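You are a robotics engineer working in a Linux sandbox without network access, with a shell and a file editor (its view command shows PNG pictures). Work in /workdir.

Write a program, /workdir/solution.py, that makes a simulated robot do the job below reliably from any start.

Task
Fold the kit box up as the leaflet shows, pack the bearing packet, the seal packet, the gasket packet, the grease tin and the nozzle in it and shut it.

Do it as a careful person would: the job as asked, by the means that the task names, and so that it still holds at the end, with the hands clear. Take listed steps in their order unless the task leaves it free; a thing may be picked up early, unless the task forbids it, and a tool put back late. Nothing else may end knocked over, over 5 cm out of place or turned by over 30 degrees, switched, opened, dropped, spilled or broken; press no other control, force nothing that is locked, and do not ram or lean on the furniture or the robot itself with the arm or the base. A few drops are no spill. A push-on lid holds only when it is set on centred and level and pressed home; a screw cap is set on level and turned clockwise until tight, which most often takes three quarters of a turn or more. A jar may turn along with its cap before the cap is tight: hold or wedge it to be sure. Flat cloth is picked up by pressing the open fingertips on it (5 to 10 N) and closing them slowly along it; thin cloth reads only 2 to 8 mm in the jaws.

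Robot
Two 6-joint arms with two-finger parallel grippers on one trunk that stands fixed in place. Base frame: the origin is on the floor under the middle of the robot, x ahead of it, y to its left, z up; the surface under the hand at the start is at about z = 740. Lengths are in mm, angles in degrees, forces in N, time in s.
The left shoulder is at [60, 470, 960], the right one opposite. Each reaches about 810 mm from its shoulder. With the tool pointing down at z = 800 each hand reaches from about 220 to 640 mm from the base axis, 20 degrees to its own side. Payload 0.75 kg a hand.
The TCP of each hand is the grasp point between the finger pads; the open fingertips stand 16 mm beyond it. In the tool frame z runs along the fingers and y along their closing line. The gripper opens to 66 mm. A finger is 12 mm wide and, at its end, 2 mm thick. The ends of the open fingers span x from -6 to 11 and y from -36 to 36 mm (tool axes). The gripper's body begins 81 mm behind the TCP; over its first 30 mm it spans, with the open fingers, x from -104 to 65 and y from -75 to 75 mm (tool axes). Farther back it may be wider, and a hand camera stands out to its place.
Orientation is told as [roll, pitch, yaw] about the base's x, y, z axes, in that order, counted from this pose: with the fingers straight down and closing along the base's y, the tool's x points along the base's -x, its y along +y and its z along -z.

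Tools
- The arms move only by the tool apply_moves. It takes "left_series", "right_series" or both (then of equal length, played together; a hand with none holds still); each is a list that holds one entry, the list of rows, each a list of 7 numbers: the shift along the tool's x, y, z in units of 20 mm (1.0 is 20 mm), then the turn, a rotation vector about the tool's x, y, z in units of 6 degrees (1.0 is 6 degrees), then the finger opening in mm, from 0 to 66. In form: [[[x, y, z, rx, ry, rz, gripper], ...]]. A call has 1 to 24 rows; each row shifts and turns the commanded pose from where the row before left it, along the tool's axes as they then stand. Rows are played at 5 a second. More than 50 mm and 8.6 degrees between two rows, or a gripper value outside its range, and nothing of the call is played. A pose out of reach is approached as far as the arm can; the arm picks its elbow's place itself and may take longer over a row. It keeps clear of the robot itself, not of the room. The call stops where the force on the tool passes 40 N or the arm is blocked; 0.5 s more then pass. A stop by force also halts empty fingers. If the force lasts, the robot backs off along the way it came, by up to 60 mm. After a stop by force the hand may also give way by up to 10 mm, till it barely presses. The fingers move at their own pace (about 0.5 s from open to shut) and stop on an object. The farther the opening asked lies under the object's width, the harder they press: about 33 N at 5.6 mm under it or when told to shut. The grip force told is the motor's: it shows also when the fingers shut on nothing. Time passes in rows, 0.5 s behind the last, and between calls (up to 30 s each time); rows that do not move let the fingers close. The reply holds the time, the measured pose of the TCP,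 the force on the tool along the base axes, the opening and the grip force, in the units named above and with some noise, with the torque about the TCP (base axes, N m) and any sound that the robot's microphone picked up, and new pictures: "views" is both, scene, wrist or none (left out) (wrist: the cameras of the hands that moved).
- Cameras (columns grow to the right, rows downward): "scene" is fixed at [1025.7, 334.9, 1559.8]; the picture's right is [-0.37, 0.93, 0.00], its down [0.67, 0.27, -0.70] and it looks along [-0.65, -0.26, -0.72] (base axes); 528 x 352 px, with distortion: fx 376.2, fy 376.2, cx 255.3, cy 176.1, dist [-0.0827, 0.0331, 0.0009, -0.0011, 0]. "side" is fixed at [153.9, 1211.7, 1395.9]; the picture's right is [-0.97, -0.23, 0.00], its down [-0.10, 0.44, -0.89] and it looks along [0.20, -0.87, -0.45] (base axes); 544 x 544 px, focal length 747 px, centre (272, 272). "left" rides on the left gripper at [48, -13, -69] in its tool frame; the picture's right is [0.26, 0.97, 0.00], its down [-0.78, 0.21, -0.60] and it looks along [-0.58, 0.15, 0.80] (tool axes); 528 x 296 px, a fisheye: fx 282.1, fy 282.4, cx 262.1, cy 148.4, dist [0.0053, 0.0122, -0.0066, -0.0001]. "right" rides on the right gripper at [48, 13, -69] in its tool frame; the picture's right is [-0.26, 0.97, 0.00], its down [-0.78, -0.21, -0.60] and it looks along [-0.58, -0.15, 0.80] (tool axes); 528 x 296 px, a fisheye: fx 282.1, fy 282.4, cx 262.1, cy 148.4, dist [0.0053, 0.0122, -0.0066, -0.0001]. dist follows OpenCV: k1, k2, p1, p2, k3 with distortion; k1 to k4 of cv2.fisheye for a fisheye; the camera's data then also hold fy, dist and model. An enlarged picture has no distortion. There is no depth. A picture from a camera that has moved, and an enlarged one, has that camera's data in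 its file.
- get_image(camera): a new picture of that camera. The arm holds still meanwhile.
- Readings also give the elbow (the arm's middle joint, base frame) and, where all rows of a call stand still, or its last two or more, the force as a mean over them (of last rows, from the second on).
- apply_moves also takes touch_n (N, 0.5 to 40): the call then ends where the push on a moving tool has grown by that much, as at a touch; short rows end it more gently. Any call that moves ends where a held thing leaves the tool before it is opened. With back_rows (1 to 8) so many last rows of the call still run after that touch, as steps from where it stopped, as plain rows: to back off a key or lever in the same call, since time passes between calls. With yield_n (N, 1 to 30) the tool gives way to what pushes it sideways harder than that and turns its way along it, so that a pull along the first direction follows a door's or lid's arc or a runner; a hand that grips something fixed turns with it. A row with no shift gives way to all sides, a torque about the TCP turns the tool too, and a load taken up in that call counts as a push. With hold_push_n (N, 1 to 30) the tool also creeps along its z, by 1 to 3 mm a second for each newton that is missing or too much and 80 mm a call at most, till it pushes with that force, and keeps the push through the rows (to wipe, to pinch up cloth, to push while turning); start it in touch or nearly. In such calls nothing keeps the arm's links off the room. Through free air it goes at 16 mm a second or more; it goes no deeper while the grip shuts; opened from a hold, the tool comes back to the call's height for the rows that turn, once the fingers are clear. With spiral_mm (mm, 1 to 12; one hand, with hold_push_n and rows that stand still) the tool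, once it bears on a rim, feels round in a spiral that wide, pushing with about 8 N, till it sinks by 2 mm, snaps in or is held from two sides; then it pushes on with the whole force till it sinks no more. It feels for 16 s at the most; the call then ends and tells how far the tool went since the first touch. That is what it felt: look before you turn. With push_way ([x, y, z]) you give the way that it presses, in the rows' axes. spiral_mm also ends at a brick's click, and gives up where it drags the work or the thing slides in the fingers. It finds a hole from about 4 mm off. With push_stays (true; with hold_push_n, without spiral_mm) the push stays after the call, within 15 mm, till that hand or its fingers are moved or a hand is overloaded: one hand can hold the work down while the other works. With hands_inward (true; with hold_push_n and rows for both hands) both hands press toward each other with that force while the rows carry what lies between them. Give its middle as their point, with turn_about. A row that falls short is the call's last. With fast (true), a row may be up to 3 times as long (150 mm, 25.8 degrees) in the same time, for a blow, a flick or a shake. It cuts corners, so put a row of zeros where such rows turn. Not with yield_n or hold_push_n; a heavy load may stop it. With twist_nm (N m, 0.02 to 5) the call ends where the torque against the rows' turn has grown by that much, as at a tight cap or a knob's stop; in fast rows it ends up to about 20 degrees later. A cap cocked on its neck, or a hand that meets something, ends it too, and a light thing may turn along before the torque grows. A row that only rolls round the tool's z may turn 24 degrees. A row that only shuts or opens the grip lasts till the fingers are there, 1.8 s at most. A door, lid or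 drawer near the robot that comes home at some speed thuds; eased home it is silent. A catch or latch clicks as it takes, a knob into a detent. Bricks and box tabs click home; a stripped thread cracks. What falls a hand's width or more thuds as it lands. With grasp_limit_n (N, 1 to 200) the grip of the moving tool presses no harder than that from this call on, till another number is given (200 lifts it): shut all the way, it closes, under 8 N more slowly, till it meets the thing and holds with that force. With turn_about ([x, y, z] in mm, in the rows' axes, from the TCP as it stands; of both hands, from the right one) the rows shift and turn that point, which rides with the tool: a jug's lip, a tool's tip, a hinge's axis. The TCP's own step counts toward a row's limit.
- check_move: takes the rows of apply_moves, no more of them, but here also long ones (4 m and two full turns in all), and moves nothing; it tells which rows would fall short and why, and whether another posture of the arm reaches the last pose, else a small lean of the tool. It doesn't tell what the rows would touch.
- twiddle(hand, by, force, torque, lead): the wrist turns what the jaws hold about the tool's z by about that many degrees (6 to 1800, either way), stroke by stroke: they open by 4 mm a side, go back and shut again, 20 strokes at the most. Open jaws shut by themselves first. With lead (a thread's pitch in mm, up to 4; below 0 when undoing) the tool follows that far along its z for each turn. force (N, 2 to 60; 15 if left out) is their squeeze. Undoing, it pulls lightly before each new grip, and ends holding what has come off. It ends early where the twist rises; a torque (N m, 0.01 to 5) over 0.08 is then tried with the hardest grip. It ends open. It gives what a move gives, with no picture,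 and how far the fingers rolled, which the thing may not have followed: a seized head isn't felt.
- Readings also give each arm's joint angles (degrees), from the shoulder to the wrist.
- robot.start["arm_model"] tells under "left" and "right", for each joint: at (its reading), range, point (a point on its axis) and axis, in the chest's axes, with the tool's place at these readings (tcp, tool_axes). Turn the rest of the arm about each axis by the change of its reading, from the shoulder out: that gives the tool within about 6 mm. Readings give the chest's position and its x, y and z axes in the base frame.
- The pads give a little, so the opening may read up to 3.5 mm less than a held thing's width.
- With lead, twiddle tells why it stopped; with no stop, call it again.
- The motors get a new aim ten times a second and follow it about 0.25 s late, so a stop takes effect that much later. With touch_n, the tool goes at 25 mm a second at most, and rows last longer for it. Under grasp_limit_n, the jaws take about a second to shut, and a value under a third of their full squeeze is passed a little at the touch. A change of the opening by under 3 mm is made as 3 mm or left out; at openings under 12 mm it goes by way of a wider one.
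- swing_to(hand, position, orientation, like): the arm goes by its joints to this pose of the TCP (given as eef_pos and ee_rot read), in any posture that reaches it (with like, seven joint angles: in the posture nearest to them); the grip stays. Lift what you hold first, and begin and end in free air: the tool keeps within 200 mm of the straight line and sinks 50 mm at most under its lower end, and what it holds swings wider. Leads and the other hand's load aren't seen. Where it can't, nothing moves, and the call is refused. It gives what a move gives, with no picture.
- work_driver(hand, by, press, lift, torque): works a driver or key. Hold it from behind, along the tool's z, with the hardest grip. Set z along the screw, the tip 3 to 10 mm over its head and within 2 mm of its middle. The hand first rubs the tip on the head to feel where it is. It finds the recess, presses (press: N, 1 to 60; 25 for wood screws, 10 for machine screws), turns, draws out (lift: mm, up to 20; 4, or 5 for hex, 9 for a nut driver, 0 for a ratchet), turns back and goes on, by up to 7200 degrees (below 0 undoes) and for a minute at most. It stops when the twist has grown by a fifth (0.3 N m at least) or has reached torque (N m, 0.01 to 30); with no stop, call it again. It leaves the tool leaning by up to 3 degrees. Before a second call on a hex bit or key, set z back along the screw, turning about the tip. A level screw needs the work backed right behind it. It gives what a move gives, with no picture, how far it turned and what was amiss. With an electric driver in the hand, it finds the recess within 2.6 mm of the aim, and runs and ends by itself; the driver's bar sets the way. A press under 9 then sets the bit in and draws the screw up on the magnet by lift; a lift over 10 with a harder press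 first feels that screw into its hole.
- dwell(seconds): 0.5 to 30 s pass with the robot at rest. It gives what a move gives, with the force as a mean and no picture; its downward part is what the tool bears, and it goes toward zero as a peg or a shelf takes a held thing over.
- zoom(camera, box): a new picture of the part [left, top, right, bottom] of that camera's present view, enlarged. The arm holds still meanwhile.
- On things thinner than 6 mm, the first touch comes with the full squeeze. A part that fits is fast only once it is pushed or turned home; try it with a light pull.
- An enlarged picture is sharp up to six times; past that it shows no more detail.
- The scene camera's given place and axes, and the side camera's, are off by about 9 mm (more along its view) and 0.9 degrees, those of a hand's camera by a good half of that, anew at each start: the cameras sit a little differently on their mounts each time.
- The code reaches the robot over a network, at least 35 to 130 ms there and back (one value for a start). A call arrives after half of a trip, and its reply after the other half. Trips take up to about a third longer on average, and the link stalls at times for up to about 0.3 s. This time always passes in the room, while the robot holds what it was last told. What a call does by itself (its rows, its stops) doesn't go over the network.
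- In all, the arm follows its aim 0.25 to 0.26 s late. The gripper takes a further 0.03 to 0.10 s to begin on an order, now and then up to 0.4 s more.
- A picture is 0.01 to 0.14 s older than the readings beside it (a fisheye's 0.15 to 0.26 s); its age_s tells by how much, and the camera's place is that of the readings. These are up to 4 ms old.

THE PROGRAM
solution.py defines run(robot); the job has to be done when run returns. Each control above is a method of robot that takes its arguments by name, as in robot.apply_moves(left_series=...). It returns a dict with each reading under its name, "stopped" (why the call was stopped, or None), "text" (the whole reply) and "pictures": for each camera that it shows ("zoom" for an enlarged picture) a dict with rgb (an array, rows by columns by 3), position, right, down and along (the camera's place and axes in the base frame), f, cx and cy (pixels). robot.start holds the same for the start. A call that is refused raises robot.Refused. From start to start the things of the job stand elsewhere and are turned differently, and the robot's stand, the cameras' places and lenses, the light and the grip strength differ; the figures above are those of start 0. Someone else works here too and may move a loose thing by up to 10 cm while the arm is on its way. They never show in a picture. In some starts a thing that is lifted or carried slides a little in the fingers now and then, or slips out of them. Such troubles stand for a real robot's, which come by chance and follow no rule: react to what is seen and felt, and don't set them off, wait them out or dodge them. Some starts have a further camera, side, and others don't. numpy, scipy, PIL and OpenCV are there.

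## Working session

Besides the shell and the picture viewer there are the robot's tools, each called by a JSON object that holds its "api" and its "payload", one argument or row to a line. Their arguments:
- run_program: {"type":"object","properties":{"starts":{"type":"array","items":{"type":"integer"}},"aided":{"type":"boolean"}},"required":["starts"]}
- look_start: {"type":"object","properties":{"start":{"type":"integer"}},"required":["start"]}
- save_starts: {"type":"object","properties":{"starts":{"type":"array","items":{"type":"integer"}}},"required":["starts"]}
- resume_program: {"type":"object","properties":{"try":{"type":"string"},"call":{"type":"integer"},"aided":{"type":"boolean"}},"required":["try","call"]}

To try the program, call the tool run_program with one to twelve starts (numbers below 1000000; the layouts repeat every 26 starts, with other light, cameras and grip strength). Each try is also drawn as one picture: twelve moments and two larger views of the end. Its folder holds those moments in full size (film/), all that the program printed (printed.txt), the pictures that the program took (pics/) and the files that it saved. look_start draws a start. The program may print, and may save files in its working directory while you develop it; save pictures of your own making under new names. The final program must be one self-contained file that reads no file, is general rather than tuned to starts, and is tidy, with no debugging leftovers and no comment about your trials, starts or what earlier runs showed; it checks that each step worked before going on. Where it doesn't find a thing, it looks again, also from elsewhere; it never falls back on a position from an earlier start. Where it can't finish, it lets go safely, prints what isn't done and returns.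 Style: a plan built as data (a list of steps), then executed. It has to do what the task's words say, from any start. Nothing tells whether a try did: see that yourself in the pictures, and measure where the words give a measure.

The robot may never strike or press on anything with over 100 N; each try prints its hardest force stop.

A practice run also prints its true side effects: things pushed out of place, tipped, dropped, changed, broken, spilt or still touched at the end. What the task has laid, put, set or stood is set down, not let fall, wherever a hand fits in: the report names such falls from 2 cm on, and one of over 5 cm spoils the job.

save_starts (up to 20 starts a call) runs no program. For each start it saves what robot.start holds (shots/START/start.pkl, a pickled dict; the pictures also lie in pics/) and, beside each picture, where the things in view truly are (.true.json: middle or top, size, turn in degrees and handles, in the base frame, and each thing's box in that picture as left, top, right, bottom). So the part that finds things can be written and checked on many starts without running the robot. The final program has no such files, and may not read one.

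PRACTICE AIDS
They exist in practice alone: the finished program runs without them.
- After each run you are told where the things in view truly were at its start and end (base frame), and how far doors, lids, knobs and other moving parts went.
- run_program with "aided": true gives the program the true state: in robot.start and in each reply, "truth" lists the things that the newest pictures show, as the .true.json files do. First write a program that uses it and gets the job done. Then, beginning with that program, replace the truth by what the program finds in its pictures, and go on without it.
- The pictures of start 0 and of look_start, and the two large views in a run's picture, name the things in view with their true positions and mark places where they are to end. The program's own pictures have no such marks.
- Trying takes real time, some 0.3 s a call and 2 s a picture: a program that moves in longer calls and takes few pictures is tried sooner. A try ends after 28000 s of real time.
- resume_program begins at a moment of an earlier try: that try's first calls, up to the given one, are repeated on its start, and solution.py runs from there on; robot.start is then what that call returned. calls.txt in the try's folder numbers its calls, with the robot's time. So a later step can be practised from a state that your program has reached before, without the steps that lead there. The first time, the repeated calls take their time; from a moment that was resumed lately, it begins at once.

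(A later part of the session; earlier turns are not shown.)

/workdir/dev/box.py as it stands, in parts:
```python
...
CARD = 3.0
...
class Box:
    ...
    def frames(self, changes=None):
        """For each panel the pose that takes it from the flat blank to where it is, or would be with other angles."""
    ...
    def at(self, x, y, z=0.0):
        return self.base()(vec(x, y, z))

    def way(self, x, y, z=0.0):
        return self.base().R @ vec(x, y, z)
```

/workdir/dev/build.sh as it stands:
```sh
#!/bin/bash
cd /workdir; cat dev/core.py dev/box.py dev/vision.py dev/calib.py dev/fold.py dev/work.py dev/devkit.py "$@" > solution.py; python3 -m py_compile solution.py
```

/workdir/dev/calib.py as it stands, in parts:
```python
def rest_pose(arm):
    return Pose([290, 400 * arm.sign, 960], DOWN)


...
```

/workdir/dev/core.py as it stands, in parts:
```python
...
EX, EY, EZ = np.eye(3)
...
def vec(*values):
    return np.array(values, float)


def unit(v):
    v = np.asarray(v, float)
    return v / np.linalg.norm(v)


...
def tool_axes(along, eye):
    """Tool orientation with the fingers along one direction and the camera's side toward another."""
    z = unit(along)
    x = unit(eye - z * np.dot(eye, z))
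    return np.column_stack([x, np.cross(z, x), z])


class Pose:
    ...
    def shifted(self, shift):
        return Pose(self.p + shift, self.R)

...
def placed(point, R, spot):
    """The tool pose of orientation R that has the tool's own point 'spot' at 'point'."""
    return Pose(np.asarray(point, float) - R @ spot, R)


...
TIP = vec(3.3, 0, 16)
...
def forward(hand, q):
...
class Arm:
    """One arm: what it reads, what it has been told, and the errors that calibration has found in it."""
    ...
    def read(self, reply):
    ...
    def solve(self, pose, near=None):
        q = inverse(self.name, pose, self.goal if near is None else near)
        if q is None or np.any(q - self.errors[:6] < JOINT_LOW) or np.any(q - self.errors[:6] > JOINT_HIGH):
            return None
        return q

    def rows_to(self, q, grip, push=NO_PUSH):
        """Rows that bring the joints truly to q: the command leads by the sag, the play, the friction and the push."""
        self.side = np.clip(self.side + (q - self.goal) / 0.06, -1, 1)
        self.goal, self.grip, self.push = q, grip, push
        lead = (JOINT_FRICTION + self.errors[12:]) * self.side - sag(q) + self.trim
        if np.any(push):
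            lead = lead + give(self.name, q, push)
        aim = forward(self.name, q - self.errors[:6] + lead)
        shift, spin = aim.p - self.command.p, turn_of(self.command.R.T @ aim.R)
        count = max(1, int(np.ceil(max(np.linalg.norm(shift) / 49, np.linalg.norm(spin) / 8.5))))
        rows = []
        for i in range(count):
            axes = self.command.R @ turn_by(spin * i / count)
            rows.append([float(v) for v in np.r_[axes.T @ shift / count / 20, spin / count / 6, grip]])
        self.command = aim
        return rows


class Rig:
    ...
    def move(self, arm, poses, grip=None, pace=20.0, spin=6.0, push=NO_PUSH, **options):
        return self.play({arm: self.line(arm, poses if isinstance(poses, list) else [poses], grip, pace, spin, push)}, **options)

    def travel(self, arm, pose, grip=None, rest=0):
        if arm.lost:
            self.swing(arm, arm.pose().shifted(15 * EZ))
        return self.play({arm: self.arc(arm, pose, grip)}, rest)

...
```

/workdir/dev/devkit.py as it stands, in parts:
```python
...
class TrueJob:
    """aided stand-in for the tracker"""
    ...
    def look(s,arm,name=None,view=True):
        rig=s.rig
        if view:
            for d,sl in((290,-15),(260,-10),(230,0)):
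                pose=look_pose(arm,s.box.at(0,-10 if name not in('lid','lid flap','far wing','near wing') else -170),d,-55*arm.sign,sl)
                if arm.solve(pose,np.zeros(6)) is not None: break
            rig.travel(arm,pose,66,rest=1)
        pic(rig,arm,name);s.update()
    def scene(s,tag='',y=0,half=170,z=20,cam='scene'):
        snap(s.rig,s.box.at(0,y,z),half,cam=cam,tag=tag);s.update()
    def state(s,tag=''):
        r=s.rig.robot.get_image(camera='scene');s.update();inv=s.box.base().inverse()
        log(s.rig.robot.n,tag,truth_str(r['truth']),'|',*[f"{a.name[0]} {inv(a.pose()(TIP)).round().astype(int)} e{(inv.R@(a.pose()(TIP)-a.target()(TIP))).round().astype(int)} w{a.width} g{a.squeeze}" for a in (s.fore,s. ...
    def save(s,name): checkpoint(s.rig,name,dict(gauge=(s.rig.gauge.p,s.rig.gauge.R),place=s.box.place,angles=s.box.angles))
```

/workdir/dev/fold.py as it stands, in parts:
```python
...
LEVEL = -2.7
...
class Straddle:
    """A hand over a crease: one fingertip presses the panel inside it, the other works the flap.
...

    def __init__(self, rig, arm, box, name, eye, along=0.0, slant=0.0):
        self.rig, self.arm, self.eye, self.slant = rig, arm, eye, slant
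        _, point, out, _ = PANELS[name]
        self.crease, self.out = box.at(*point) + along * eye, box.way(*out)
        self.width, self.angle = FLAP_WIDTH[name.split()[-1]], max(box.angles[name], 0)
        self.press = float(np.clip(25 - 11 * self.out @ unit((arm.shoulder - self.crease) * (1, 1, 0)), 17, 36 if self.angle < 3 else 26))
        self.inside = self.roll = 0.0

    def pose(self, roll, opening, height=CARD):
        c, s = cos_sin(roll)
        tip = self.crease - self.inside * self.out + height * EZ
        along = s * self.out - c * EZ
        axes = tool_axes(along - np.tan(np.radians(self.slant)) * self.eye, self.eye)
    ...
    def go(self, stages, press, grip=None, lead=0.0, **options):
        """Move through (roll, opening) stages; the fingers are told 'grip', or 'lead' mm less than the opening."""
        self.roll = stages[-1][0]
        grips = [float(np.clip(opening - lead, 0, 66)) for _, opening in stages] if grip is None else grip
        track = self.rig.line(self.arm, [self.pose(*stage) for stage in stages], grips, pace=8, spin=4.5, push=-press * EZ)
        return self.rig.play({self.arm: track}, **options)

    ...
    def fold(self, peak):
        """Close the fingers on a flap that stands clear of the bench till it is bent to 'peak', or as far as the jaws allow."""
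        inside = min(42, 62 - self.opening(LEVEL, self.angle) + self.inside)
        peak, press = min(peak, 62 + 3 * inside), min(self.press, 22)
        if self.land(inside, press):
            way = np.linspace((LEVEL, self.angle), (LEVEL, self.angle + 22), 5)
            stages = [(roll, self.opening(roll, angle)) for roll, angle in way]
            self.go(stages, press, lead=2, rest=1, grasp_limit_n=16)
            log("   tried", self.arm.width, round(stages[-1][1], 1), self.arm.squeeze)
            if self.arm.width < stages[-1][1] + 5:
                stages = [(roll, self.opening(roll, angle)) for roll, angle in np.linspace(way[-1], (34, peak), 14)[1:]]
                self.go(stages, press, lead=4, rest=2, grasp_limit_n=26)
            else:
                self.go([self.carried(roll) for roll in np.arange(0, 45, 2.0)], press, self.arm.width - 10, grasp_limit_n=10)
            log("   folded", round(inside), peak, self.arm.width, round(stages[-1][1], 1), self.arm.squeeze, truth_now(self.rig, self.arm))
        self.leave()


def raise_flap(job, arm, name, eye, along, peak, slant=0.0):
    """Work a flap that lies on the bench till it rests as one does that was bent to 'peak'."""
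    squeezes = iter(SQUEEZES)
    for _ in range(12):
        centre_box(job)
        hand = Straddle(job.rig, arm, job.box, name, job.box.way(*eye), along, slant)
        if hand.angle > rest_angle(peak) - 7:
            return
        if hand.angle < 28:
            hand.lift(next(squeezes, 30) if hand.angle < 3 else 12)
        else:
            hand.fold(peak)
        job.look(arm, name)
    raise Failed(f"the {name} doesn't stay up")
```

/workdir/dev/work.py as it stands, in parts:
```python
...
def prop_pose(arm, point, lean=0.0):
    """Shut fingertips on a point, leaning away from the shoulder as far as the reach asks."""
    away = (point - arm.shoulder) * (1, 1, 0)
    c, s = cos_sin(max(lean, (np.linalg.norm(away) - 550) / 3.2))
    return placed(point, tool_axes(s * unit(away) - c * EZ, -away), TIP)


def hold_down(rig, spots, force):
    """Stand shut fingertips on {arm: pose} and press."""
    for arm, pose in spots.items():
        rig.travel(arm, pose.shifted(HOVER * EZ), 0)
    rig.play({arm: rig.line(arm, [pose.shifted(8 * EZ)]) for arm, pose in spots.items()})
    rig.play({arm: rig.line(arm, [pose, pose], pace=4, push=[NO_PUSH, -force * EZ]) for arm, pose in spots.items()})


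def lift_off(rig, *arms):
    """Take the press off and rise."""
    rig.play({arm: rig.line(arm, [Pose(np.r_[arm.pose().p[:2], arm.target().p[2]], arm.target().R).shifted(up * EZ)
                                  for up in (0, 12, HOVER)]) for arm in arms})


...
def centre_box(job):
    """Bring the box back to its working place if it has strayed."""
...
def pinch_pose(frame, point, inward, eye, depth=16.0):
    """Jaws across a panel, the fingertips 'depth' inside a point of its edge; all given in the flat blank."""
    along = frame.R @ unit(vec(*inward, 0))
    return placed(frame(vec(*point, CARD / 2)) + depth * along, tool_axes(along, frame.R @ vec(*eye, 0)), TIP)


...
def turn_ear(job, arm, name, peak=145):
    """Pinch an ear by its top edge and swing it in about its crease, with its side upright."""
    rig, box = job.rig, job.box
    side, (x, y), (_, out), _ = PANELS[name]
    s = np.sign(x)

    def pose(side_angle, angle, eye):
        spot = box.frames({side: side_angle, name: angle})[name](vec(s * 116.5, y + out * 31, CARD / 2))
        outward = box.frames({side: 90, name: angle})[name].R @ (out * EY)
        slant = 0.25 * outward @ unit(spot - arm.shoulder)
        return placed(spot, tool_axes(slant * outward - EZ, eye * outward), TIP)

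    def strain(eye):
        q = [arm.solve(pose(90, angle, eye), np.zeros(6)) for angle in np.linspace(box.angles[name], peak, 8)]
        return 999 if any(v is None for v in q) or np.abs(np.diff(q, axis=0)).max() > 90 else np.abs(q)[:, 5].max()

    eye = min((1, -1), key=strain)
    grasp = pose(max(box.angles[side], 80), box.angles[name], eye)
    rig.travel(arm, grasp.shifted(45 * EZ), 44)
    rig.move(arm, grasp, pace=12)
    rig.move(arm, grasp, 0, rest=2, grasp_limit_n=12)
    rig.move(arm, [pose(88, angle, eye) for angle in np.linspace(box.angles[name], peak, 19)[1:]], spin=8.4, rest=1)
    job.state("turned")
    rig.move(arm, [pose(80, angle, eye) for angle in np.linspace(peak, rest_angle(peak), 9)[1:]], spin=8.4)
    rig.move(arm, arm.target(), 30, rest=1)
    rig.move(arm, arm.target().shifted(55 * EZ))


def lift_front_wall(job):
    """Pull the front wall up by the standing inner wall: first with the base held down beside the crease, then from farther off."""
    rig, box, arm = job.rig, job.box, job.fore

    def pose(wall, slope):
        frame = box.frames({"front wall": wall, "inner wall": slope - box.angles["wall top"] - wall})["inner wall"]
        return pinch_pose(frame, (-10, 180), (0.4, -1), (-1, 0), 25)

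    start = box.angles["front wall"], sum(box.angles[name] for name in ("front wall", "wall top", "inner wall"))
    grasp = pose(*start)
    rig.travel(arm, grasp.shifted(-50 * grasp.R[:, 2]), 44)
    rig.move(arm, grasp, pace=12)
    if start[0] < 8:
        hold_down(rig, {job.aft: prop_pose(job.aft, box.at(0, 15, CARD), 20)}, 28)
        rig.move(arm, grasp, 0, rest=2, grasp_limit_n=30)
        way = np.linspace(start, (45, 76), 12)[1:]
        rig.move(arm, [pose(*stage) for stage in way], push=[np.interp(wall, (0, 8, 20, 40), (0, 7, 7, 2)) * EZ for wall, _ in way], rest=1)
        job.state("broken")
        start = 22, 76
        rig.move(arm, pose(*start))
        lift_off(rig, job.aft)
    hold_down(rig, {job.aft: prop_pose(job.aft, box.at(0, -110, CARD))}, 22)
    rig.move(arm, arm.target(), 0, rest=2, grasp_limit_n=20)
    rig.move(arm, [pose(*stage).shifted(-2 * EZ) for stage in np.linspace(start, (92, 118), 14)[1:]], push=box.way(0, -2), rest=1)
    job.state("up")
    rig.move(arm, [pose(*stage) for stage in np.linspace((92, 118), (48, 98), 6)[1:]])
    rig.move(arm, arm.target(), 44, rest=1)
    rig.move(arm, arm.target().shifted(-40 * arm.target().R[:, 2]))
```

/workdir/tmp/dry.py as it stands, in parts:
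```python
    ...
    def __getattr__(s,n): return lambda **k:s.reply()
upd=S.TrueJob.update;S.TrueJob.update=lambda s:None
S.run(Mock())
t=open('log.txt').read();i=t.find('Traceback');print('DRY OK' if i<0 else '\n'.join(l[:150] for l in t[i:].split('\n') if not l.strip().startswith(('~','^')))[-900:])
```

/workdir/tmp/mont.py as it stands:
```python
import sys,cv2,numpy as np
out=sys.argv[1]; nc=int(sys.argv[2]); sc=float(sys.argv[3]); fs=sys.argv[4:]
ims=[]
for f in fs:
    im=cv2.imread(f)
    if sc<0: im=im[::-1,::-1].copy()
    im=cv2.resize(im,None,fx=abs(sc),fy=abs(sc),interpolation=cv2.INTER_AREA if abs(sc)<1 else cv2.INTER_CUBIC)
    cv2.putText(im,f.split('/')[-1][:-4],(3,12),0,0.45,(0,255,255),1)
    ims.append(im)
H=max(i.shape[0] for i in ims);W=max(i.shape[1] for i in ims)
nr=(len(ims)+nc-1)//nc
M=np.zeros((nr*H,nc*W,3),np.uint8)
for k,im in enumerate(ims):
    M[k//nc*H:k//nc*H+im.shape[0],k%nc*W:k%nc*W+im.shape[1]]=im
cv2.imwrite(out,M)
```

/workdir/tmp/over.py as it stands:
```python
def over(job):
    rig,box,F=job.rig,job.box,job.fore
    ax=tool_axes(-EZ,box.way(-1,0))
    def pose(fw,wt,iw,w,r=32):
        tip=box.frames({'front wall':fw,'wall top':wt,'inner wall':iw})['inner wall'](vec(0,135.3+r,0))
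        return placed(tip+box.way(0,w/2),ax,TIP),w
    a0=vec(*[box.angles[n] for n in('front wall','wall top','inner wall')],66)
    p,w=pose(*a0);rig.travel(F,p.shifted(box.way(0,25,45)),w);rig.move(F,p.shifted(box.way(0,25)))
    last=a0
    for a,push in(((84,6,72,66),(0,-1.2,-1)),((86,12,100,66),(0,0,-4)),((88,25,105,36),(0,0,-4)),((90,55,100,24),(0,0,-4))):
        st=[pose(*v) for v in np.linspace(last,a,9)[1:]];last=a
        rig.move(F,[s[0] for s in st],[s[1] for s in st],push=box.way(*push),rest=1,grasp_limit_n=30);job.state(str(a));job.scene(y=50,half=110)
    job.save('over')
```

```bash
cd /workdir
python3 - <<'E'
s=open('/workdir/dev/core.py').read()
s=s.replace('''    def rows_to(self, q, grip''','''    def strain(self, poses):
        """How near a way comes to the end of the reach, a straight wrist or a joint's stop: 0 is far, 1 is close."""
        q, worst = np.zeros(6), 0.0
        for pose in poses:
            q = self.solve(pose, q)
            if q is None:
                return 9.0
            reach = np.linalg.norm(pose.p - 200 * pose.R[:, 2] - self.shoulder)
            worst = max(worst, (reach - 565) / 35, (32 - q[4]) / 20, (abs(q[5]) - 130) / 35, (abs(q[3]) - 70) / 50)
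        return worst

    def rows_to(self, q, grip''')
open('/workdir/dev/core.py','w').write(s)
s=open('/workdir/dev/work.py').read()
s=s.replace('''    def pose(wall, slope):
        frame = box.frames({"front wall": wall, "inner wall": slope - box.angles["wall top"] - wall})["inner wall"]
        return pinch_pose(frame, (-10, 180), (0.4, -1), (-1, 0), 25)
''','''    def pose(wall, slope):
        frame = box.frames({"front wall": wall, "inner wall": slope - box.angles["wall top"] - wall})["inner wall"]
        return placed(frame(vec(0, 157, CARD / 2)), tool_axes(frame.R @ vec(wall / 200, -1, 0), box.way(-1, 0)), TIP)
''').replace("(92, 118)","(92, 114)")
s=s.replace('''    def strain(eye):
        q = [arm.solve(pose(90, angle, eye), np.zeros(6)) for angle in np.linspace(box.angles[name], peak, 8)]
        return 999 if any(v is None for v in q) or np.abs(np.diff(q, axis=0)).max() > 90 else np.abs(q)[:, 5].max()

    eye = min((1, -1), key=strain)
''','''    eye = min((1, -1), key=lambda eye: arm.strain(pose(90, angle, eye) for angle in np.linspace(box.angles[name], peak, 15)))
''').replace('    job.state("turned")\n','')
open('/workdir/dev/work.py','w').write(s)
s=open('/workdir/tmp/dry.py').read()
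s=s.replace("upd=S.TrueJob.update;S.TrueJob.update=lambda s:None","""S.TrueJob.update=lambda s:None
def rf(job,arm,name,*a,**k): job.box.angles[name]=65
S.raise_flap=rf;S.centre_box=lambda job:None
rt=S.Arm.rows_to
def rows_to(s,q,*a):
    if q[4]<14 or np.abs(q-s.goal).max()>22: print('MOCK: wrist',s.name,q.round(),S.forward(s.name,q).p.round())
    return rt(s,q,*a)
S.Arm.rows_to=rows_to""")
open('/workdir/tmp/dry.py','w').write(s)
E
cat > tmp/e.py <<'E'
def experiment(rig):
    job=TrueJob(rig,'040_start0/ck_ears.pkl');F,A=job.fore,job.aft;job.home=vec(395,10,0)
    raise_flap(job,F,'inner wall',(-1,0),0,115);job.save('iw')
    lift_front_wall(job);job.state('rest');job.save('up')
    over(job)
E
dev/build.sh tmp/over.py tmp/e.py; python3 tmp/dry.py 040_start0 258 | tail
```

```text
DRY OK
```

{"api": "resume_program", "payload": {
  "try": "040_start0",
  "call": 258,
  "aided": true
}}

```text
start 0: the program ran to its end; ended at 636 s after 75 calls; force stops 0; side effects: kit box roll is still touched; kit box inner is still touched; kit box back is still touched; picture: runs/041_start0/film.png
truly, at the start (base frame, mm): kit box middle [395.0, 81.0, 741.0], turned -178.0 degrees; bearing packet middle [542.0, 337.0, 754.0], turned 144.0 degrees; kit box inside top [395.0, 80.0, 743.0], turned -178.0 degrees; seal packet middle [380.0, 363.0, 753.0], turned 2.0 degrees; gasket packet middle [480.0, 474.0, 749.0], turned 61.0 degrees; grease tin middle [295.0, -305.0, 751.0], turned -36.0 degrees; nozzle middle [463.0, -413.0, 755.0], turned -95.0 degrees; kit box back wall middle [398.0, -24.0, 741.0], turned to -0.0 degrees (shut 90.0, open 0.0); kit box right back ear middle [288.0, -26.0, 741.0], turned to 0.0 degrees (shut 90.0,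 open 0.0); kit box lid middle [401.0, -124.0, 741.0], turned to 0.0 degrees (shut 90.0, open 0.0); kit box right lid wing middle [301.0, -130.0, 741.0], turned to 0.0 degrees (shut 90.0, open 0.0); kit box inner wall middle [391.0, 240.0, 741.0], turned to 0.0 degrees (shut 90.0, open 0.0); kit box right side middle [285.0, 78.0, 741.0], turned to 0.0 degrees (shut 90.0, open 0.0); kit box wall top middle [392.0, 213.0, 741.0], turned to -0.0 degrees (shut 90.0, open 0.0); kit box left back ear middle [508.0, -20.0, 741.0], turned to 0.0 degrees (shut 90.0, open 0.0); kit box front wall middle [392.0, 187.0, 741.0], turned to -0.0 degrees (shut 90.0, open 0.0)
truly, at the end (base frame, mm): kit box middle [408.0, -4.0, 741.0], turned -179.0 degrees; bearing packet middle [542.0, 337.0, 754.0], turned 144.0 degrees; kit box inside top [408.0, -6.0, 743.0], turned -179.0 degrees; seal packet middle [380.0, 363.0, 753.0], turned 2.0 degrees; gasket packet middle [480.0, 474.0, 749.0], turned 61.0 degrees; grease tin middle [295.0, -305.0, 751.0], turned -36.0 degrees; nozzle middle [463.0, -413.0, 755.0], turned -95.0 degrees; kit box back wall middle [409.0, -109.0, 741.0], turned to -0.0 degrees (shut 90.0, open 0.0); kit box inner wall middle [407.0, 45.0, 794.0], turned to 66.2 degrees (shut 90.0, open 0.0); kit box wall top middle [407.0, 70.0, 791.0], turned to 16.8 degrees (shut 90.0, open 0.0); kit box front wall middle [407.0, 74.0, 765.0], turned to 97.3 degrees (shut 90.0, open 0.0); kit box right back ear middle [341.0, -91.0, 770.0], turned to 73.5 degrees (shut 90.0, open 0.0); kit box left back ear middle [476.0, -89.0, 770.0], turned to 74.0 degrees (shut 90.0, open 0.0); kit box left front ear middle [477.0, 56.0, 770.0], turned to 129.4 degrees (shut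 90.0, open 0.0); kit box right front ear middle [337.0, 55.0, 770.0], turned to 128.3 degrees (shut 90.0, open 0.0); kit box lid middle [410.0, -209.0, 742.0], turned to 0.0 degrees (shut 90.0, open 0.0)
truly, parts that move: kit box back wall turns from 90 (shut) to 0 (open) degrees: -0 at the start, -1.2 to 0.9 on the way, -0 at the end; kit box right back ear turns from 90 (shut) to 0 (open) degrees: 0 at the start, -11.1 to 143.5 on the way, 73.5 at the end; kit box lid turns from 90 (shut) to 0 (open) degrees: 0 at the start, 0 to 0.9 on the way, 0 at the end; kit box right lid wing turns from 90 (shut) to 0 (open) degrees: 0 at the start, 0 to 0.1 on the way, 0.1 at the end; kit box inner wall turns from 90 (shut) to 0 (open) degrees: 0 at the start, 0 to 107 on the way, 66.2 at the end; kit box right side turns from 90 (shut) to 0 (open) degrees: 0 at the start, 0 to 139.9 on the way, 65.1 at the end; kit box wall top turns from 90 (shut) to 0 (open) degrees: -0 at the start, -0.3 to 16.8 on the way, 16.8 at the end; kit box left back ear turns from 90 (shut) to 0 (open) degrees: 0 at the start, -0.5 to 143.5 on the way, 74 at the end
```

```bash
cd /workdir; d=$(ls -d runs/*|tail -1); sed -n '/CHECKPOINT iw/,$p' $d/log.txt | grep -v snap; rm tmp/m.png; python3 tmp/mont.py tmp/m.png 2 1 $d/pics/*zoom.png
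```

```text
CHECKPOINT iw call 297
305 broken box[407, -4, 741] y1 t0 FW=42 IW=30 LFE=61 LS=63 RBE=74 RFE=62 RS=65 WT=4 | l [  2 126  56] e[ 4  4 -5] w1.9 g33.1 r [-4 17  5] e[-2  4  2] w0.0 g17.7
313 up box[408, -4, 742] y1 t0 FW=90 IW=23 LBE=74 LFE=94 RBE=74 RFE=93 WT=2 | l [ 3 71 73] e[4 1 0] w2.2 g20.8 r [  -2 -107    3] e[-1  3  0] w0.0 g17.4
317 rest box[408, -4, 741] y1 t0 FW=41 IW=47 LBE=74 LFE=60 RBE=74 RFE=62 WT=3 | l [-12 107 100] e[-2 -2 -1] w43.8 g0.0 r [  -2 -107    3] e[-1  3  0] w0.0 g17.6
CHECKPOINT up call 318
322 (84, 6, 72, 66) box[408, -4, 741] y1 t0 FW=87 IW=66 LBE=74 LFE=104 RBE=74 RFE=103 WT=7 | l [-1 87 68] e[-1 -3  1] w65.3 g0.0 r [  -2 -107    3] e[-1  3  0] w0.0 g17.2
325 (86, 12, 100, 66) box[408, -4, 741] y1 t0 FW=98 IW=65 LBE=74 LFE=123 RBE=74 RFE=121 WT=9 | l [-1 74 60] e[ -1 -12  13] w65.9 g0.3 r [  -2 -107    3] e[-1  3  0] w0.0 g17.8
328 (88, 25, 105, 36) box[408, -4, 741] y1 t0 FW=98 IW=68 LBE=74 LFE=126 RBE=74 RFE=125 WT=12 | l [-1 59 56] e[ -1 -14  20] w35.2 g0.0 r [  -2 -107    3] e[-1  3  0] w0.0 g17.3
331 (90, 55, 100, 24) box[408, -4, 741] y1 t0 FW=97 IW=66 LBE=74 LFE=129 RBE=74 RFE=128 WT=17 | l [ 3 58 55] e[  3 -15  31] w25.0 g4.2 r [  -2 -107    3] e[-1  3  0] w0.0 g17.8
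CHECKPOINT over call 333
```

```bash
cd /workdir
python3 - <<'E'
s=open('/workdir/dev/fold.py').read()
s=s.replace("inside = min(42, 62","inside = min(48, 62")
s=s.replace("np.linspace(way[-1], (34, peak), 14)[1:]]\n                self.go(stages, press, lead=4, rest=2, grasp_limit_n=26)","np.r_[np.linspace(way[-1], (33, peak - 22), 10)[1:], np.linspace((33, peak - 22), (29, peak), 5)[1:]]]\n                self.go(stages, press, lead=4, rest=2, grasp_limit_n=30)")
open('/workdir/dev/fold.py','w').write(s)
E
cat > tmp/e.py <<'E'
def experiment(rig):
    job=TrueJob(rig,'035_start0/ck_sides.pkl');F,A=job.fore,job.aft;job.home=vec(395,10,0)
    for nm,al,sl in(('far side',40,12),('near side',50,0)):
      for k in range(3):
        centre_box(job)
        Straddle(rig,F,job.box,nm,job.box.way(0,1),al,sl).fold(160);job.look(F)
        if job.box.angles[nm]>82: break
    centre_box(job);job.save('sides')
    hold_down(rig,{A:prop_pose(A,job.box.at(0,-170,CARD))},22)
    for nm in('near front ear','far front ear'):
        turn_ear(job,F,nm,150)
    lift_off(rig,A);rig.travel(F,rest_pose(F))
    hold_down(rig,{F:prop_pose(F,job.box.at(0,150,CARD))},22)
    for nm in('near back ear','far back ear'):
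        turn_ear(job,A,nm,150)
    lift_off(rig,F);rig.travel(A,rest_pose(A));job.look(F)
    job.save('ears')
    raise_flap(job,F,'inner wall',(-1,0),0,115);job.save('iw')
    lift_front_wall(job);job.state('rest');job.save('up')
    over(job)
E
dev/build.sh tmp/over.py tmp/e.py; python3 tmp/dry.py 035_start0 174 | tail
```

```text
    turn_ear(job,A,nm,150)
  File "/workdir/solution.py", line 858, in turn_ear
    rig.move(arm, [pose(88, angle, eye) for angle in np.linspace(box.angles[name], peak, 19)[1:]], spin=8.4, rest=1)
  File "/workdir/solution.py", line 304, in move
    return self.play({arm: self.line(arm, poses if isinstance(poses, list) else [poses], grip, pace, spin, push)}, **options)
  File "/workdir/solution.py", line 285, in line
    raise Failed(f"the {arm.name} hand can't reach {pose.p.round()}")
S.Failed: the right hand can't reach [466. -28. 788.]
```

```bash
cd /workdir && python3 - <<'E'
s=open('/workdir/dev/work.py').read()
s=s.replace('''        slant = 0.25 * outward @ unit(spot - arm.shoulder)
        return placed(spot, tool_axes(slant * outward - EZ, eye * outward), TIP)''','''        away = unit((spot - arm.shoulder) * (1, 1, 0)) * (s > 0)
        return placed(spot, tool_axes(0.18 * (outward @ away) * outward + 0.06 * away - EZ, eye * outward), TIP)''')
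open('/workdir/dev/work.py','w').write(s)
s=open('/workdir/tmp/dry.py').read()
s=s.replace("S.centre_box=lambda job:None","""off=np.array([float(v) for v in sys.argv[3:6]] or [0,0,0])
def cb(job): job.box.place=job.home+off
S.centre_box=cb""")
open('/workdir/tmp/dry.py','w').write(s)
E
sed -i 's/vec(395,10,0)/vec(392,0,0)/' tmp/e.py; dev/build.sh tmp/over.py tmp/e.py; for o in "0 0 0" "11 11 0" "11 -11 0"; do python3 tmp/dry.py 035_start0 174 $o| tail -4; done
```

```text
DRY OK
DRY OK
    raise Failed(f"the {arm.name} hand can't reach {pose.p.round()}")
S.Failed: the left hand can't reach [359.  36. 766.]
```

{"api": "resume_program", "payload": {
  "try": "035_start0",
  "call": 174,
  "aided": true
}}

```text
start 0: the program ran to its end; ended at 458 s after 64 calls; force stops 0; side effects: kit box is still touched; kit box right side is still touched; picture: runs/042_start0/film.png
truly, at the start (base frame, mm): kit box middle [395.0, 81.0, 741.0], turned -178.0 degrees; bearing packet middle [542.0, 337.0, 754.0], turned 144.0 degrees; kit box inside top [395.0, 80.0, 743.0], turned -178.0 degrees; seal packet middle [380.0, 363.0, 753.0], turned 2.0 degrees; gasket packet middle [480.0, 474.0, 749.0], turned 61.0 degrees; grease tin middle [295.0, -305.0, 751.0], turned -36.0 degrees; nozzle middle [463.0, -413.0, 755.0], turned -95.0 degrees; kit box back wall middle [398.0, -24.0, 741.0], turned to -0.0 degrees (shut 90.0, open 0.0); kit box right back ear middle [288.0, -26.0, 741.0], turned to 0.0 degrees (shut 90.0, open 0.0); kit box lid middle [401.0, -124.0, 741.0], turned to 0.0 degrees (shut 90.0, open 0.0); kit box right lid wing middle [301.0, -130.0, 741.0], turned to 0.0 degrees (shut 90.0, open 0.0); kit box inner wall middle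 [391.0, 240.0, 741.0], turned to 0.0 degrees (shut 90.0, open 0.0); kit box right side middle [285.0, 78.0, 741.0], turned to 0.0 degrees (shut 90.0, open 0.0); kit box wall top middle [392.0, 213.0, 741.0], turned to -0.0 degrees (shut 90.0, open 0.0); kit box left back ear middle [508.0, -20.0, 741.0], turned to 0.0 degrees (shut 90.0, open 0.0); kit box front wall middle [392.0, 187.0, 741.0], turned to -0.0 degrees (shut 90.0, open 0.0)
truly, at the end (base frame, mm): kit box middle [408.0, 0.0, 741.0], turned 178.0 degrees; bearing packet middle [542.0, 337.0, 754.0], turned 144.0 degrees; kit box inside top [408.0, -1.0, 743.0], turned 178.0 degrees; seal packet middle [380.0, 363.0, 753.0], turned 2.0 degrees; gasket packet middle [480.0, 474.0, 749.0], turned 61.0 degrees; grease tin middle [295.0, -305.0, 751.0], turned -36.0 degrees; nozzle middle [463.0, -413.0, 755.0], turned -95.0 degrees; kit box right side middle [321.0, 3.0, 765.0], turned to 87.9 degrees (shut 90.0, open 0.0); kit box right front ear middle [324.0, 110.0, 765.0], turned to -0.1 degrees (shut 90.0, open 0.0); kit box front wall middle [411.0, 106.0, 742.0], turned to 0.1 degrees (shut 90.0, open 0.0); kit box wall top middle [412.0, 133.0, 742.0], turned to 0.0 degrees (shut 90.0, open 0.0); kit box inner wall middle [413.0, 159.0, 742.0], turned to 0.0 degrees (shut 90.0, open 0.0); kit box right back ear middle [318.0, -102.0, 765.0], turned to -0.0 degrees (shut 90.0, open 0.0); kit box left side middle [498.0, -2.0, 765.0], turned to 82.1 degrees (shut 90.0, open 0.0); kit box back wall middle [405.0, -105.0, 742.0], turned to 0.0 degrees (shut 90.0, open 0.0); kit box left front ear middle [502.0, 105.0, 765.0], turned to -1.1 degrees (shut 90.0, open 0.0)
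truly, parts that move: kit box back wall turns from 90 (shut) to 0 (open) degrees: -0 at the start, -0 to -0 on the way, 0 at the end; kit box right back ear turns from 90 (shut) to 0 (open) degrees: 0 at the start, -11.1 to 0 on the way, -0 at the end; kit box lid turns from 90 (shut) to 0 (open) degrees: 0 at the start, 0 to 0 on the way, 0 at the end; kit box right lid wing turns from 90 (shut) to 0 (open) degrees: 0 at the start, 0 to 0.1 on the way, 0.1 at the end; kit box inner wall turns from 90 (shut) to 0 (open) degrees: 0 at the start, 0 to 0 on the way, 0 at the end; kit box right side turns from 90 (shut) to 0 (open) degrees: 0 at the start, 0 to 141.7 on the way, 87.9 at the end; kit box wall top turns from 90 (shut) to 0 (open) degrees: -0 at the start, -0 to -0 on the way, 0 at the end; kit box left back ear turns from 90 (shut) to 0 (open) degrees: 0 at the start, -10.9 to 0 on the way, -1.2 at the end
```

```bash
cd /workdir; d=$(ls -d runs/*|tail -1); cat $d/log.txt | grep -v 'snap\|caught\|tried\|rolled'|cut -c1-150; rm tmp/m.png; python3 tmp/mont.py tmp/m.png 2 1 $d/pics/*zoom.png
```

```text
183 pic None l box[398, -3, 742] y0 t0 LS=70 RS=73
   folded 48 160 20.2 21.9 6.9 box[393, 3, 741] y1 t0 LBE=-7 LFE=-7 LS=140 RS=73
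195 pic None l box[389, 2, 742] y1 t0 LS=80 RS=73
   folded 48 160 20.2 21.9 6.7 box[386, 6, 741] y2 t0 LBE=-8 LFE=-8 LS=141 RS=72
208 pic None l box[384, 6, 742] y2 t0 LFE=-1 LS=82 RS=72
217 pic None l box[394, 1, 742] y1 t0 LFE=-1 LS=82 RS=72
   folded 48 160 19.5 21.9 7.1 box[400, -2, 741] y-1 t0 LFE=-1 LS=82 RBE=-11 RFE=-11 RS=142
232 pic None l box[411, 0, 742] y-2 t0 LFE=-1 LS=82 RS=80
Traceback (most recent call last):
  File "solution.py", line 948, in run
    try: experiment(rig)
         ~~~~~~~~~~^^^^^
  File "solution.py", line 1026, in experiment
    Straddle(rig,F,job.box,nm,job.box.way(0,1),al,sl).fold(160);job.look(F)
    ~~~~~~~~~~~~~~~~~~~~~~~~~~~~~~~~~~~~~~~~~~~~~~~~~~~~~~^^^^^
  File "solution.py", line 744, in fold
    self.go(stages, press, lead=4, rest=2, grasp_limit_n=30)
    ~~~~~~~^^^^^^^^^^^^^^^^^^^^^^^^^^^^^^^^^^^^^^^^^^^^^^^^^
  File "solution.py", line 701, in go
    track = self.rig.line(self.arm, [self.pose(*stage) for stage in stages], grips, pace=8, spin=4.5, push=-press * EZ)
  File "solution.py", line 285, in line
    raise Failed(f"the {arm.name} hand can't reach {pose.p.round()}")
<run_path>.Failed: the left hand can't reach [362.  51. 766.]
[ WARN:0@0.009] global loadsave.cpp:275 findDecoder imread_('runs/042_start0/pics/*zoom.png'): can't open/read file: check file path/integrity
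Traceback (most recent call last):
  File "/workdir/tmp/mont.py", line 7, in <module>
    im=cv2.resize(im,None,fx=abs(sc),fy=abs(sc),interpolation=cv2.INTER_AREA if abs(sc)<1 else cv2.INTER_CUBIC)
cv2.error: OpenCV(4.12.0) /io/opencv/modules/imgproc/src/resize.cpp:4208: error: (-215:Assertion failed) !ssize.empty() in function 'resize'
```

```bash
cd /workdir && python3 - <<'E'
s=open('/workdir/dev/fold.py').read()
s=s.replace("def __init__(self, rig, arm, box, name, eye, along=0.0, slant=0.0):\n        self.rig, self.arm, self.eye, self.slant = rig, arm, eye, slant","def __init__(self, rig, arm, box, name, eye, along=0.0):\n        self.rig, self.arm, self.eye = rig, arm, eye")
s=s.replace("""        self.inside = self.roll = 0.0
""","""        self.inside = self.roll = 0.0
        for self.slant in range(0, 25, 4):
            ends = [self.pose(LEVEL, 66).shifted(-5 * self.out), self.pose(38, 40).shifted(-(15 + self.angle / 2) * self.out)]
            if arm.strain(ends) < 0.7:
                break
""")
s=s.replace("def raise_flap(job, arm, name, eye, along, peak, slant=0.0):","def raise_flap(job, arm, name, eye, along, peak):").replace("job.box.way(*eye), along, slant)","job.box.way(*eye), along)")
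s=s.replace("lead=4, rest=2, grasp_limit_n=30","lead=6, rest=2, grasp_limit_n=30")
open('/workdir/dev/fold.py','w').write(s)
s=open('/workdir/tmp/e.py').read()
s=s.replace("for nm,al,sl in(('far side',40,12),('near side',50,0)):","for nm,al in(('far side',45),('near side',50)):").replace(",al,sl).fold(160)",",al).fold(160)").replace(">82: break",">79: break")
open('/workdir/tmp/e.py','w').write(s)
E
dev/build.sh tmp/over.py tmp/e.py; for o in "11 -11 0"; do python3 tmp/dry.py 035_start0 174 $o| tail -4; done
```

```text
MOCK: wrist left [ 49.  44.  89. -20.  11. -29.] [458.  33. 773.]
MOCK: wrist left [ 49.  44.  89. -19.  12. -30.] [460.  33. 774.]
MOCK: wrist left [ 49.  44.  88. -18.  12. -31.] [462.  33. 775.]
DRY OK
```

{"api": "resume_program", "payload": {
  "try": "035_start0",
  "call": 174,
  "aided": true
}}

```text
start 0: the program ran to its end; ended at 698 s after 181 calls; force stops 0; side effects: kit box inner is still touched; kit box back is still touched; picture: runs/043_start0/film.png
truly, at the start (base frame, mm): kit box middle [395.0, 81.0, 741.0], turned -178.0 degrees; bearing packet middle [542.0, 337.0, 754.0], turned 144.0 degrees; kit box inside top [395.0, 80.0, 743.0], turned -178.0 degrees; seal packet middle [380.0, 363.0, 753.0], turned 2.0 degrees; gasket packet middle [480.0, 474.0, 749.0], turned 61.0 degrees; grease tin middle [295.0, -305.0, 751.0], turned -36.0 degrees; nozzle middle [463.0, -413.0, 755.0], turned -95.0 degrees; kit box back wall middle [398.0, -24.0, 741.0], turned to -0.0 degrees (shut 90.0, open 0.0); kit box right back ear middle [288.0, -26.0, 741.0], turned to 0.0 degrees (shut 90.0, open 0.0); kit box lid middle [401.0, -124.0, 741.0], turned to 0.0 degrees (shut 90.0, open 0.0); kit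 box right lid wing middle [301.0, -130.0, 741.0], turned to 0.0 degrees (shut 90.0, open 0.0); kit box inner wall middle [391.0, 240.0, 741.0], turned to 0.0 degrees (shut 90.0, open 0.0); kit box right side middle [285.0, 78.0, 741.0], turned to 0.0 degrees (shut 90.0, open 0.0); kit box wall top middle [392.0, 213.0, 741.0], turned to -0.0 degrees (shut 90.0, open 0.0); kit box left back ear middle [508.0, -20.0, 741.0], turned to 0.0 degrees (shut 90.0, open 0.0); kit box front wall middle [392.0, 187.0, 741.0], turned to -0.0 degrees (shut 90.0, open 0.0)
truly, at the end (base frame, mm): kit box middle [406.0, -10.0, 741.0], turned 180.0 degrees; bearing packet middle [542.0, 337.0, 754.0], turned 144.0 degrees; kit box inside top [406.0, -12.0, 743.0], turned 180.0 degrees; seal packet middle [380.0, 363.0, 753.0], turned 2.0 degrees; gasket packet middle [480.0, 474.0, 749.0], turned 61.0 degrees; grease tin middle [295.0, -305.0, 751.0], turned -36.0 degrees; nozzle middle [463.0, -413.0, 755.0], turned -95.0 degrees; kit box inner wall middle [407.0, 55.0, 776.0], turned to 119.5 degrees (shut 90.0, open 0.0); kit box wall top middle [407.0, 70.0, 792.0], turned to 24.0 degrees (shut 90.0, open 0.0); kit box back wall middle [406.0, -116.0, 741.0], turned to -0.0 degrees (shut 90.0, open 0.0); kit box front wall middle [407.0, 71.0, 765.0], turned to 90.2 degrees (shut 90.0, open 0.0); kit box left front ear middle [466.0, 67.0, 767.0], turned to 90.2 degrees (shut 90.0, open 0.0); kit box right back ear middle [343.0, -94.0, 767.0], turned to 77.3 degrees (shut 90.0, open 0.0); kit box right front ear middle [348.0, 68.0, 767.0], turned to 90.2 degrees (shut 90.0, open 0.0); kit box left back ear middle [468.0, -95.0, 767.0], turned to 76.3 degrees (shut 90.0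, open 0.0); kit box lid middle [405.0, -216.0, 742.0], turned to 0.1 degrees (shut 90.0, open 0.0)
truly, parts that move: kit box back wall turns from 90 (shut) to 0 (open) degrees: -0 at the start, -3.4 to 0.8 on the way, -0 at the end; kit box right back ear turns from 90 (shut) to 0 (open) degrees: 0 at the start, -17.8 to 149.2 on the way, 77.3 at the end; kit box lid turns from 90 (shut) to 0 (open) degrees: 0 at the start, 0 to 3.1 on the way, 0.1 at the end; kit box right lid wing turns from 90 (shut) to 0 (open) degrees: 0 at the start, 0 to 0.1 on the way, 0.1 at the end; kit box inner wall turns from 90 (shut) to 0 (open) degrees: 0 at the start, 0 to 119.5 on the way, 119.5 at the end; kit box right side turns from 90 (shut) to 0 (open) degrees: 0 at the start, 0 to 143.9 on the way, 79.3 at the end; kit box wall top turns from 90 (shut) to 0 (open) degrees: -0 at the start, -0.4 to 24 on the way, 24 at the end; kit box left back ear turns from 90 (shut) to 0 (open) degrees: 0 at the start, -9.5 to 146.8 on the way, 76.3 at the end
```

```bash
cd /workdir; d=$(ls -d runs/*|tail -1); cat $d/log.txt | grep -v 'snap\|caught\|tried\|rolled'|cut -c1-150; rm -f tmp/m.png; python3 tmp/mont.py tmp/m.png 2 1 $d/pics/*zoom.png 2>/dev/null
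```

```text
183 pic None l box[398, -3, 742] y0 t0 LS=70 RS=73
   folded 48 160 17.3 21.9 5.7 box[388, 3, 741] y2 t0 LBE=-4 LFE=-4 LS=136 RS=72
195 pic None l box[384, 2, 742] y2 t0 LS=78 RS=72
   folded 48 160 18.2 21.9 6.1 box[379, 6, 741] y3 t0 LBE=-7 LFE=-7 LS=140 RS=72
207 pic None l box[376, 5, 742] y3 t0 LS=82 RS=72
216 pic None l box[397, -1, 742] y1 t0 LS=82 RS=72
   folded 48 160 18.2 21.9 7.4 box[402, -3, 741] y2 t0 LS=82 RBE=-15 RFE=-15 RS=144
231 pic None l box[407, 1, 742] y1 t0 LS=82 RBE=-5 RFE=-4 RS=82
CHECKPOINT sides call 232
275 pic None l box[407, 1, 742] y1 t0 LFE=77 LS=82 RBE=78 RFE=79 RS=83
CHECKPOINT ears call 276
290 pic inner wall l box[408, -4, 742] y0 t0 IW=14 LFE=77 LS=82 RBE=77 RFE=79 RS=83 WT=1
304 pic inner wall l box[405, -8, 742] y0 t0 IW=30 LFE=77 LS=82 RBE=77 RFE=79 RS=83 WT=3
   folded 26 115 19.5 24.4 2.1 box[407, -9, 742] y-1 t0 IW=111 LBE=76 LFE=77 LS=82 RBE=77 RFE=79 RS=83 WT=10
318 pic inner wall l box[406, -12, 742] y0 t0 IW=59 LFE=77 LS=82 RBE=77 RFE=79 RS=83 WT=4
CHECKPOINT iw call 319
327 broken box[406, -10, 741] y0 t0 FW=41 IW=34 LFE=77 LS=82 RBE=77 RFE=79 RS=83 WT=2 | l [  4 127  55] e[ 4  5 -6] w1.9 g33.5 r [-6 17  5] e[-6  4  2
335 up box[406, -10, 741] y0 t0 FW=89 IW=26 LBE=76 LFE=89 RBE=77 RFE=89 | l [ 5 72 73] e[5 2 0] w2.2 g21.3 r [  -3 -108    3] e[-3  2  0] w0.0 g25.7
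339 rest box[406, -10, 741] y0 t0 FW=43 IW=51 LBE=76 LFE=77 RBE=77 RFE=79 WT=2 | l [ -9 107  99] e[ 1 -2 -2] w43.8 g0.0 r [  -3 -108    3] e[-3  2  0]
CHECKPOINT up call 340
344 (84, 6, 72, 66) box[406, -10, 741] y0 t0 FW=80 IW=80 LBE=76 LFE=87 RBE=77 RFE=87 WT=7 | l [ 0 87 65] e[ 0 -2 -2] w65.6 g0.1 r [  -3 -108    3] e[-
347 (86, 12, 100, 66) box[406, -10, 741] y0 t0 FW=89 IW=91 LBE=76 LFE=99 RBE=77 RFE=93 WT=8 | l [ 1 77 51] e[ 1 -9  5] w65.9 g0.6 r [  -3 -108    3] e
350 (88, 25, 105, 36) box[406, -10, 741] y0 t0 FW=90 IW=114 LBE=76 LFE=90 RBE=77 RFE=90 WT=12 | l [ 0 69 36] e[ 0 -3 -1] w36.2 g0.8 r [  -3 -108    3]
353 (90, 55, 100, 24) box[406, -10, 741] y0 t0 FW=90 IW=119 LBE=76 LFE=90 RBE=77 RFE=90 WT=18 | l [ 1 68 32] e[ 1 -5  8] w26.2 g14.0 r [  -3 -108    3
CHECKPOINT over call 355
```

```bash
cd /workdir
cat > tmp/e.py <<'E'
def experiment(rig):
    job=TrueJob(rig,'043_start0/ck_over.pkl');F,A=job.fore,job.aft;box=job.box
    ax=tool_axes(-EZ,box.way(-1,0))
    P=lambda w,z:placed(box.at(0,84-w/2,z),ax,TIP)
    rig.move(F,[P(34,26),P(42,16),P(42,9)],[34,42,42],pace=5,rest=1);job.state('low')
    for w in(30,20,12,8):
        rig.move(F,P(w,9),max(w-6,0),pace=2,rest=2,grasp_limit_n=200);job.state(f'w{w}')
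    job.scene(y=50,half=110)
    job.save('squeezed')
    rig.move(F,P(12,9),14,rest=2);job.state('eased')
    rig.move(F,P(30,9),34,rest=2);job.state('open')
    rig.move(F,P(30,100),34,rest=2);job.state('away');job.scene(y=50,half=110)
E
dev/build.sh tmp/e.py
```

```text
(no output)
```

{"api": "resume_program", "payload": {
  "try": "043_start0",
  "call": 355,
  "aided": true
}}

```text
start 0: the program ran to its end; ended at 713 s after 19 calls; force stops 0; side effects: kit box front is still touched; kit box roll is still touched; kit box back is still touched; picture: runs/044_start0/film.png
truly, at the start (base frame, mm): kit box middle [395.0, 81.0, 741.0], turned -178.0 degrees; bearing packet middle [542.0, 337.0, 754.0], turned 144.0 degrees; kit box inside top [395.0, 80.0, 743.0], turned -178.0 degrees; seal packet middle [380.0, 363.0, 753.0], turned 2.0 degrees; gasket packet middle [480.0, 474.0, 749.0], turned 61.0 degrees; grease tin middle [295.0, -305.0, 751.0], turned -36.0 degrees; nozzle middle [463.0, -413.0, 755.0], turned -95.0 degrees; kit box back wall middle [398.0, -24.0, 741.0], turned to -0.0 degrees (shut 90.0, open 0.0); kit box right back ear middle [288.0, -26.0, 741.0], turned to 0.0 degrees (shut 90.0, open 0.0); kit box lid middle [401.0, -124.0, 741.0], turned to 0.0 degrees (shut 90.0, open 0.0); kit box right lid wing middle [301.0, -130.0, 741.0], turned to 0.0 degrees (shut 90.0, open 0.0); kit box inner wall middle [391.0, 240.0, 741.0], turned to 0.0 degrees (shut 90.0, open 0.0); kit box right side middle [285.0, 78.0, 741.0], turned to 0.0 degrees (shut 90.0, open 0.0); kit box wall top middle [392.0, 213.0, 741.0], turned to -0.0 degrees (shut 90.0, open 0.0); kit box left back ear middle [508.0, -20.0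, 741.0], turned to 0.0 degrees (shut 90.0, open 0.0); kit box front wall middle [392.0, 187.0, 741.0], turned to -0.0 degrees (shut 90.0, open 0.0)
truly, at the end (base frame, mm): kit box middle [407.0, -14.0, 765.0], turned 180.0 degrees; bearing packet middle [542.0, 337.0, 754.0], turned 144.0 degrees; kit box inside top [407.0, -16.0, 765.0], turned 180.0 degrees; seal packet middle [380.0, 363.0, 753.0], turned 2.0 degrees; gasket packet middle [480.0, 474.0, 749.0], turned 61.0 degrees; grease tin middle [295.0, -305.0, 751.0], turned -36.0 degrees; nozzle middle [463.0, -413.0, 755.0], turned -95.0 degrees; kit box inner wall middle [407.0, 58.0, 854.0], turned to 60.2 degrees (shut 90.0, open 0.0); kit box wall top middle [407.0, 76.0, 837.0], turned to 7.0 degrees (shut 90.0, open 0.0); kit box back wall middle [406.0, -116.0, 742.0], turned to 16.2 degrees (shut 90.0, open 0.0); kit box front wall middle [407.0, 70.0, 810.0], turned to 59.9 degrees (shut 90.0, open 0.0); kit box left front ear middle [468.0, 56.0, 814.0], turned to 83.0 degrees (shut 90.0, open 0.0); kit box right back ear middle [342.0, -102.0, 767.0], turned to 77.2 degrees (shut 90.0, open 0.0); kit box left back ear middle [471.0, -103.0, 767.0], turned to 76.2 degrees (shut 90.0, open 0.0); kit box right front ear middle [346.0, 57.0, 814.0], turned to 83.3 degrees (shut 90.0, open 0.0); kit box lid middle [405.0, -216.0, 741.0], turned to 0.1 degrees (shut 90.0, open 0.0)
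truly, parts that move: kit box back wall turns from 90 (shut) to 0 (open) degrees: -0 at the start, -3.4 to 16.3 on the way, 16.2 at the end; kit box right back ear turns from 90 (shut) to 0 (open) degrees: 0 at the start, -17.8 to 149.2 on the way, 77.2 at the end; kit box lid turns from 90 (shut) to 0 (open) degrees: 0 at the start, 0 to 3.1 on the way, 0.1 at the end; kit box right lid wing turns from 90 (shut) to 0 (open) degrees: 0 at the start, 0 to 0.1 on the way, 0.1 at the end; kit box inner wall turns from 90 (shut) to 0 (open) degrees: 0 at the start, 0 to 119.5 on the way, 60.2 at the end; kit box right side turns from 90 (shut) to 0 (open) degrees: 0 at the start, 0 to 143.9 on the way, 79.3 at the end; kit box wall top turns from 90 (shut) to 0 (open) degrees: -0 at the start, -0.4 to 23.8 on the way, 7 at the end; kit box left back ear turns from 90 (shut) to 0 (open) degrees: 0 at the start, -9.5 to 146.8 on the way, 76.2 at the end
```

```bash
cd /workdir; d=$(ls -d runs/*|tail -1); cat $d/log.txt | grep -v 'snap'|sed 's/ r \[.*//; s/[LR]BE=[0-9]* //g'; rm -f tmp/m.png; python3 tmp/mont.py tmp/m.png 2 1 $d/pics/*zoom.png 2>/dev/null
```

```text
357 low box[406, -10, 741] y0 t0 FW=81 IW=69 LFE=88 RFE=88 WT=9 | l [ 4 65  7] e[ 4  2 -2] w41.9 g0.6
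359 w30 box[407, -11, 741] y0 t0 FW=76 IW=83 LFE=87 RFE=87 WT=5 | l [ 3 74  5] e[ 4  4 -4] w33.3 g31.7
361 w20 box[407, -11, 742] y0 t0 FW=72 IW=84 LFE=86 RFE=86 WT=8 | l [ 3 76  5] e[ 3  2 -4] w33.3 g31.7
363 w12 box[407, -11, 742] y0 t0 FW=68 IW=85 LFE=85 RFE=86 WT=10 | l [ 3 79  5] e[ 3  1 -4] w33.3 g31.4
365 w8 box[407, -11, 742] y0 t1 FW=66 IW=86 LFE=85 RFE=85 WT=11 | l [ 3 81  5] e[ 3  1 -4] w33.3 g31.6
CHECKPOINT squeezed call 367
369 eased box[407, -11, 743] y0 t1 BW=1 FW=68 IW=84 LFE=85 RFE=85 WT=10 | l [ 3 79  8] e[ 3  1 -1] w33.3 g32.0
371 open box[407, -11, 741] y0 t0 FW=78 IW=69 LFE=87 RFE=87 WT=8 | l [ 3 72  7] e[ 3  3 -2] w34.9 g4.2
   !! 372 stopped in row 5 (left hand): the held thing left the tool; the commanded pose is now the measured one
373 away box[407, -14, 765] y0 t16 BW=16 FW=60 IW=60 LFE=83 RFE=83 WT=7 | l [ 1 74 83] e[0 0 0] w33.6 g0.5
```

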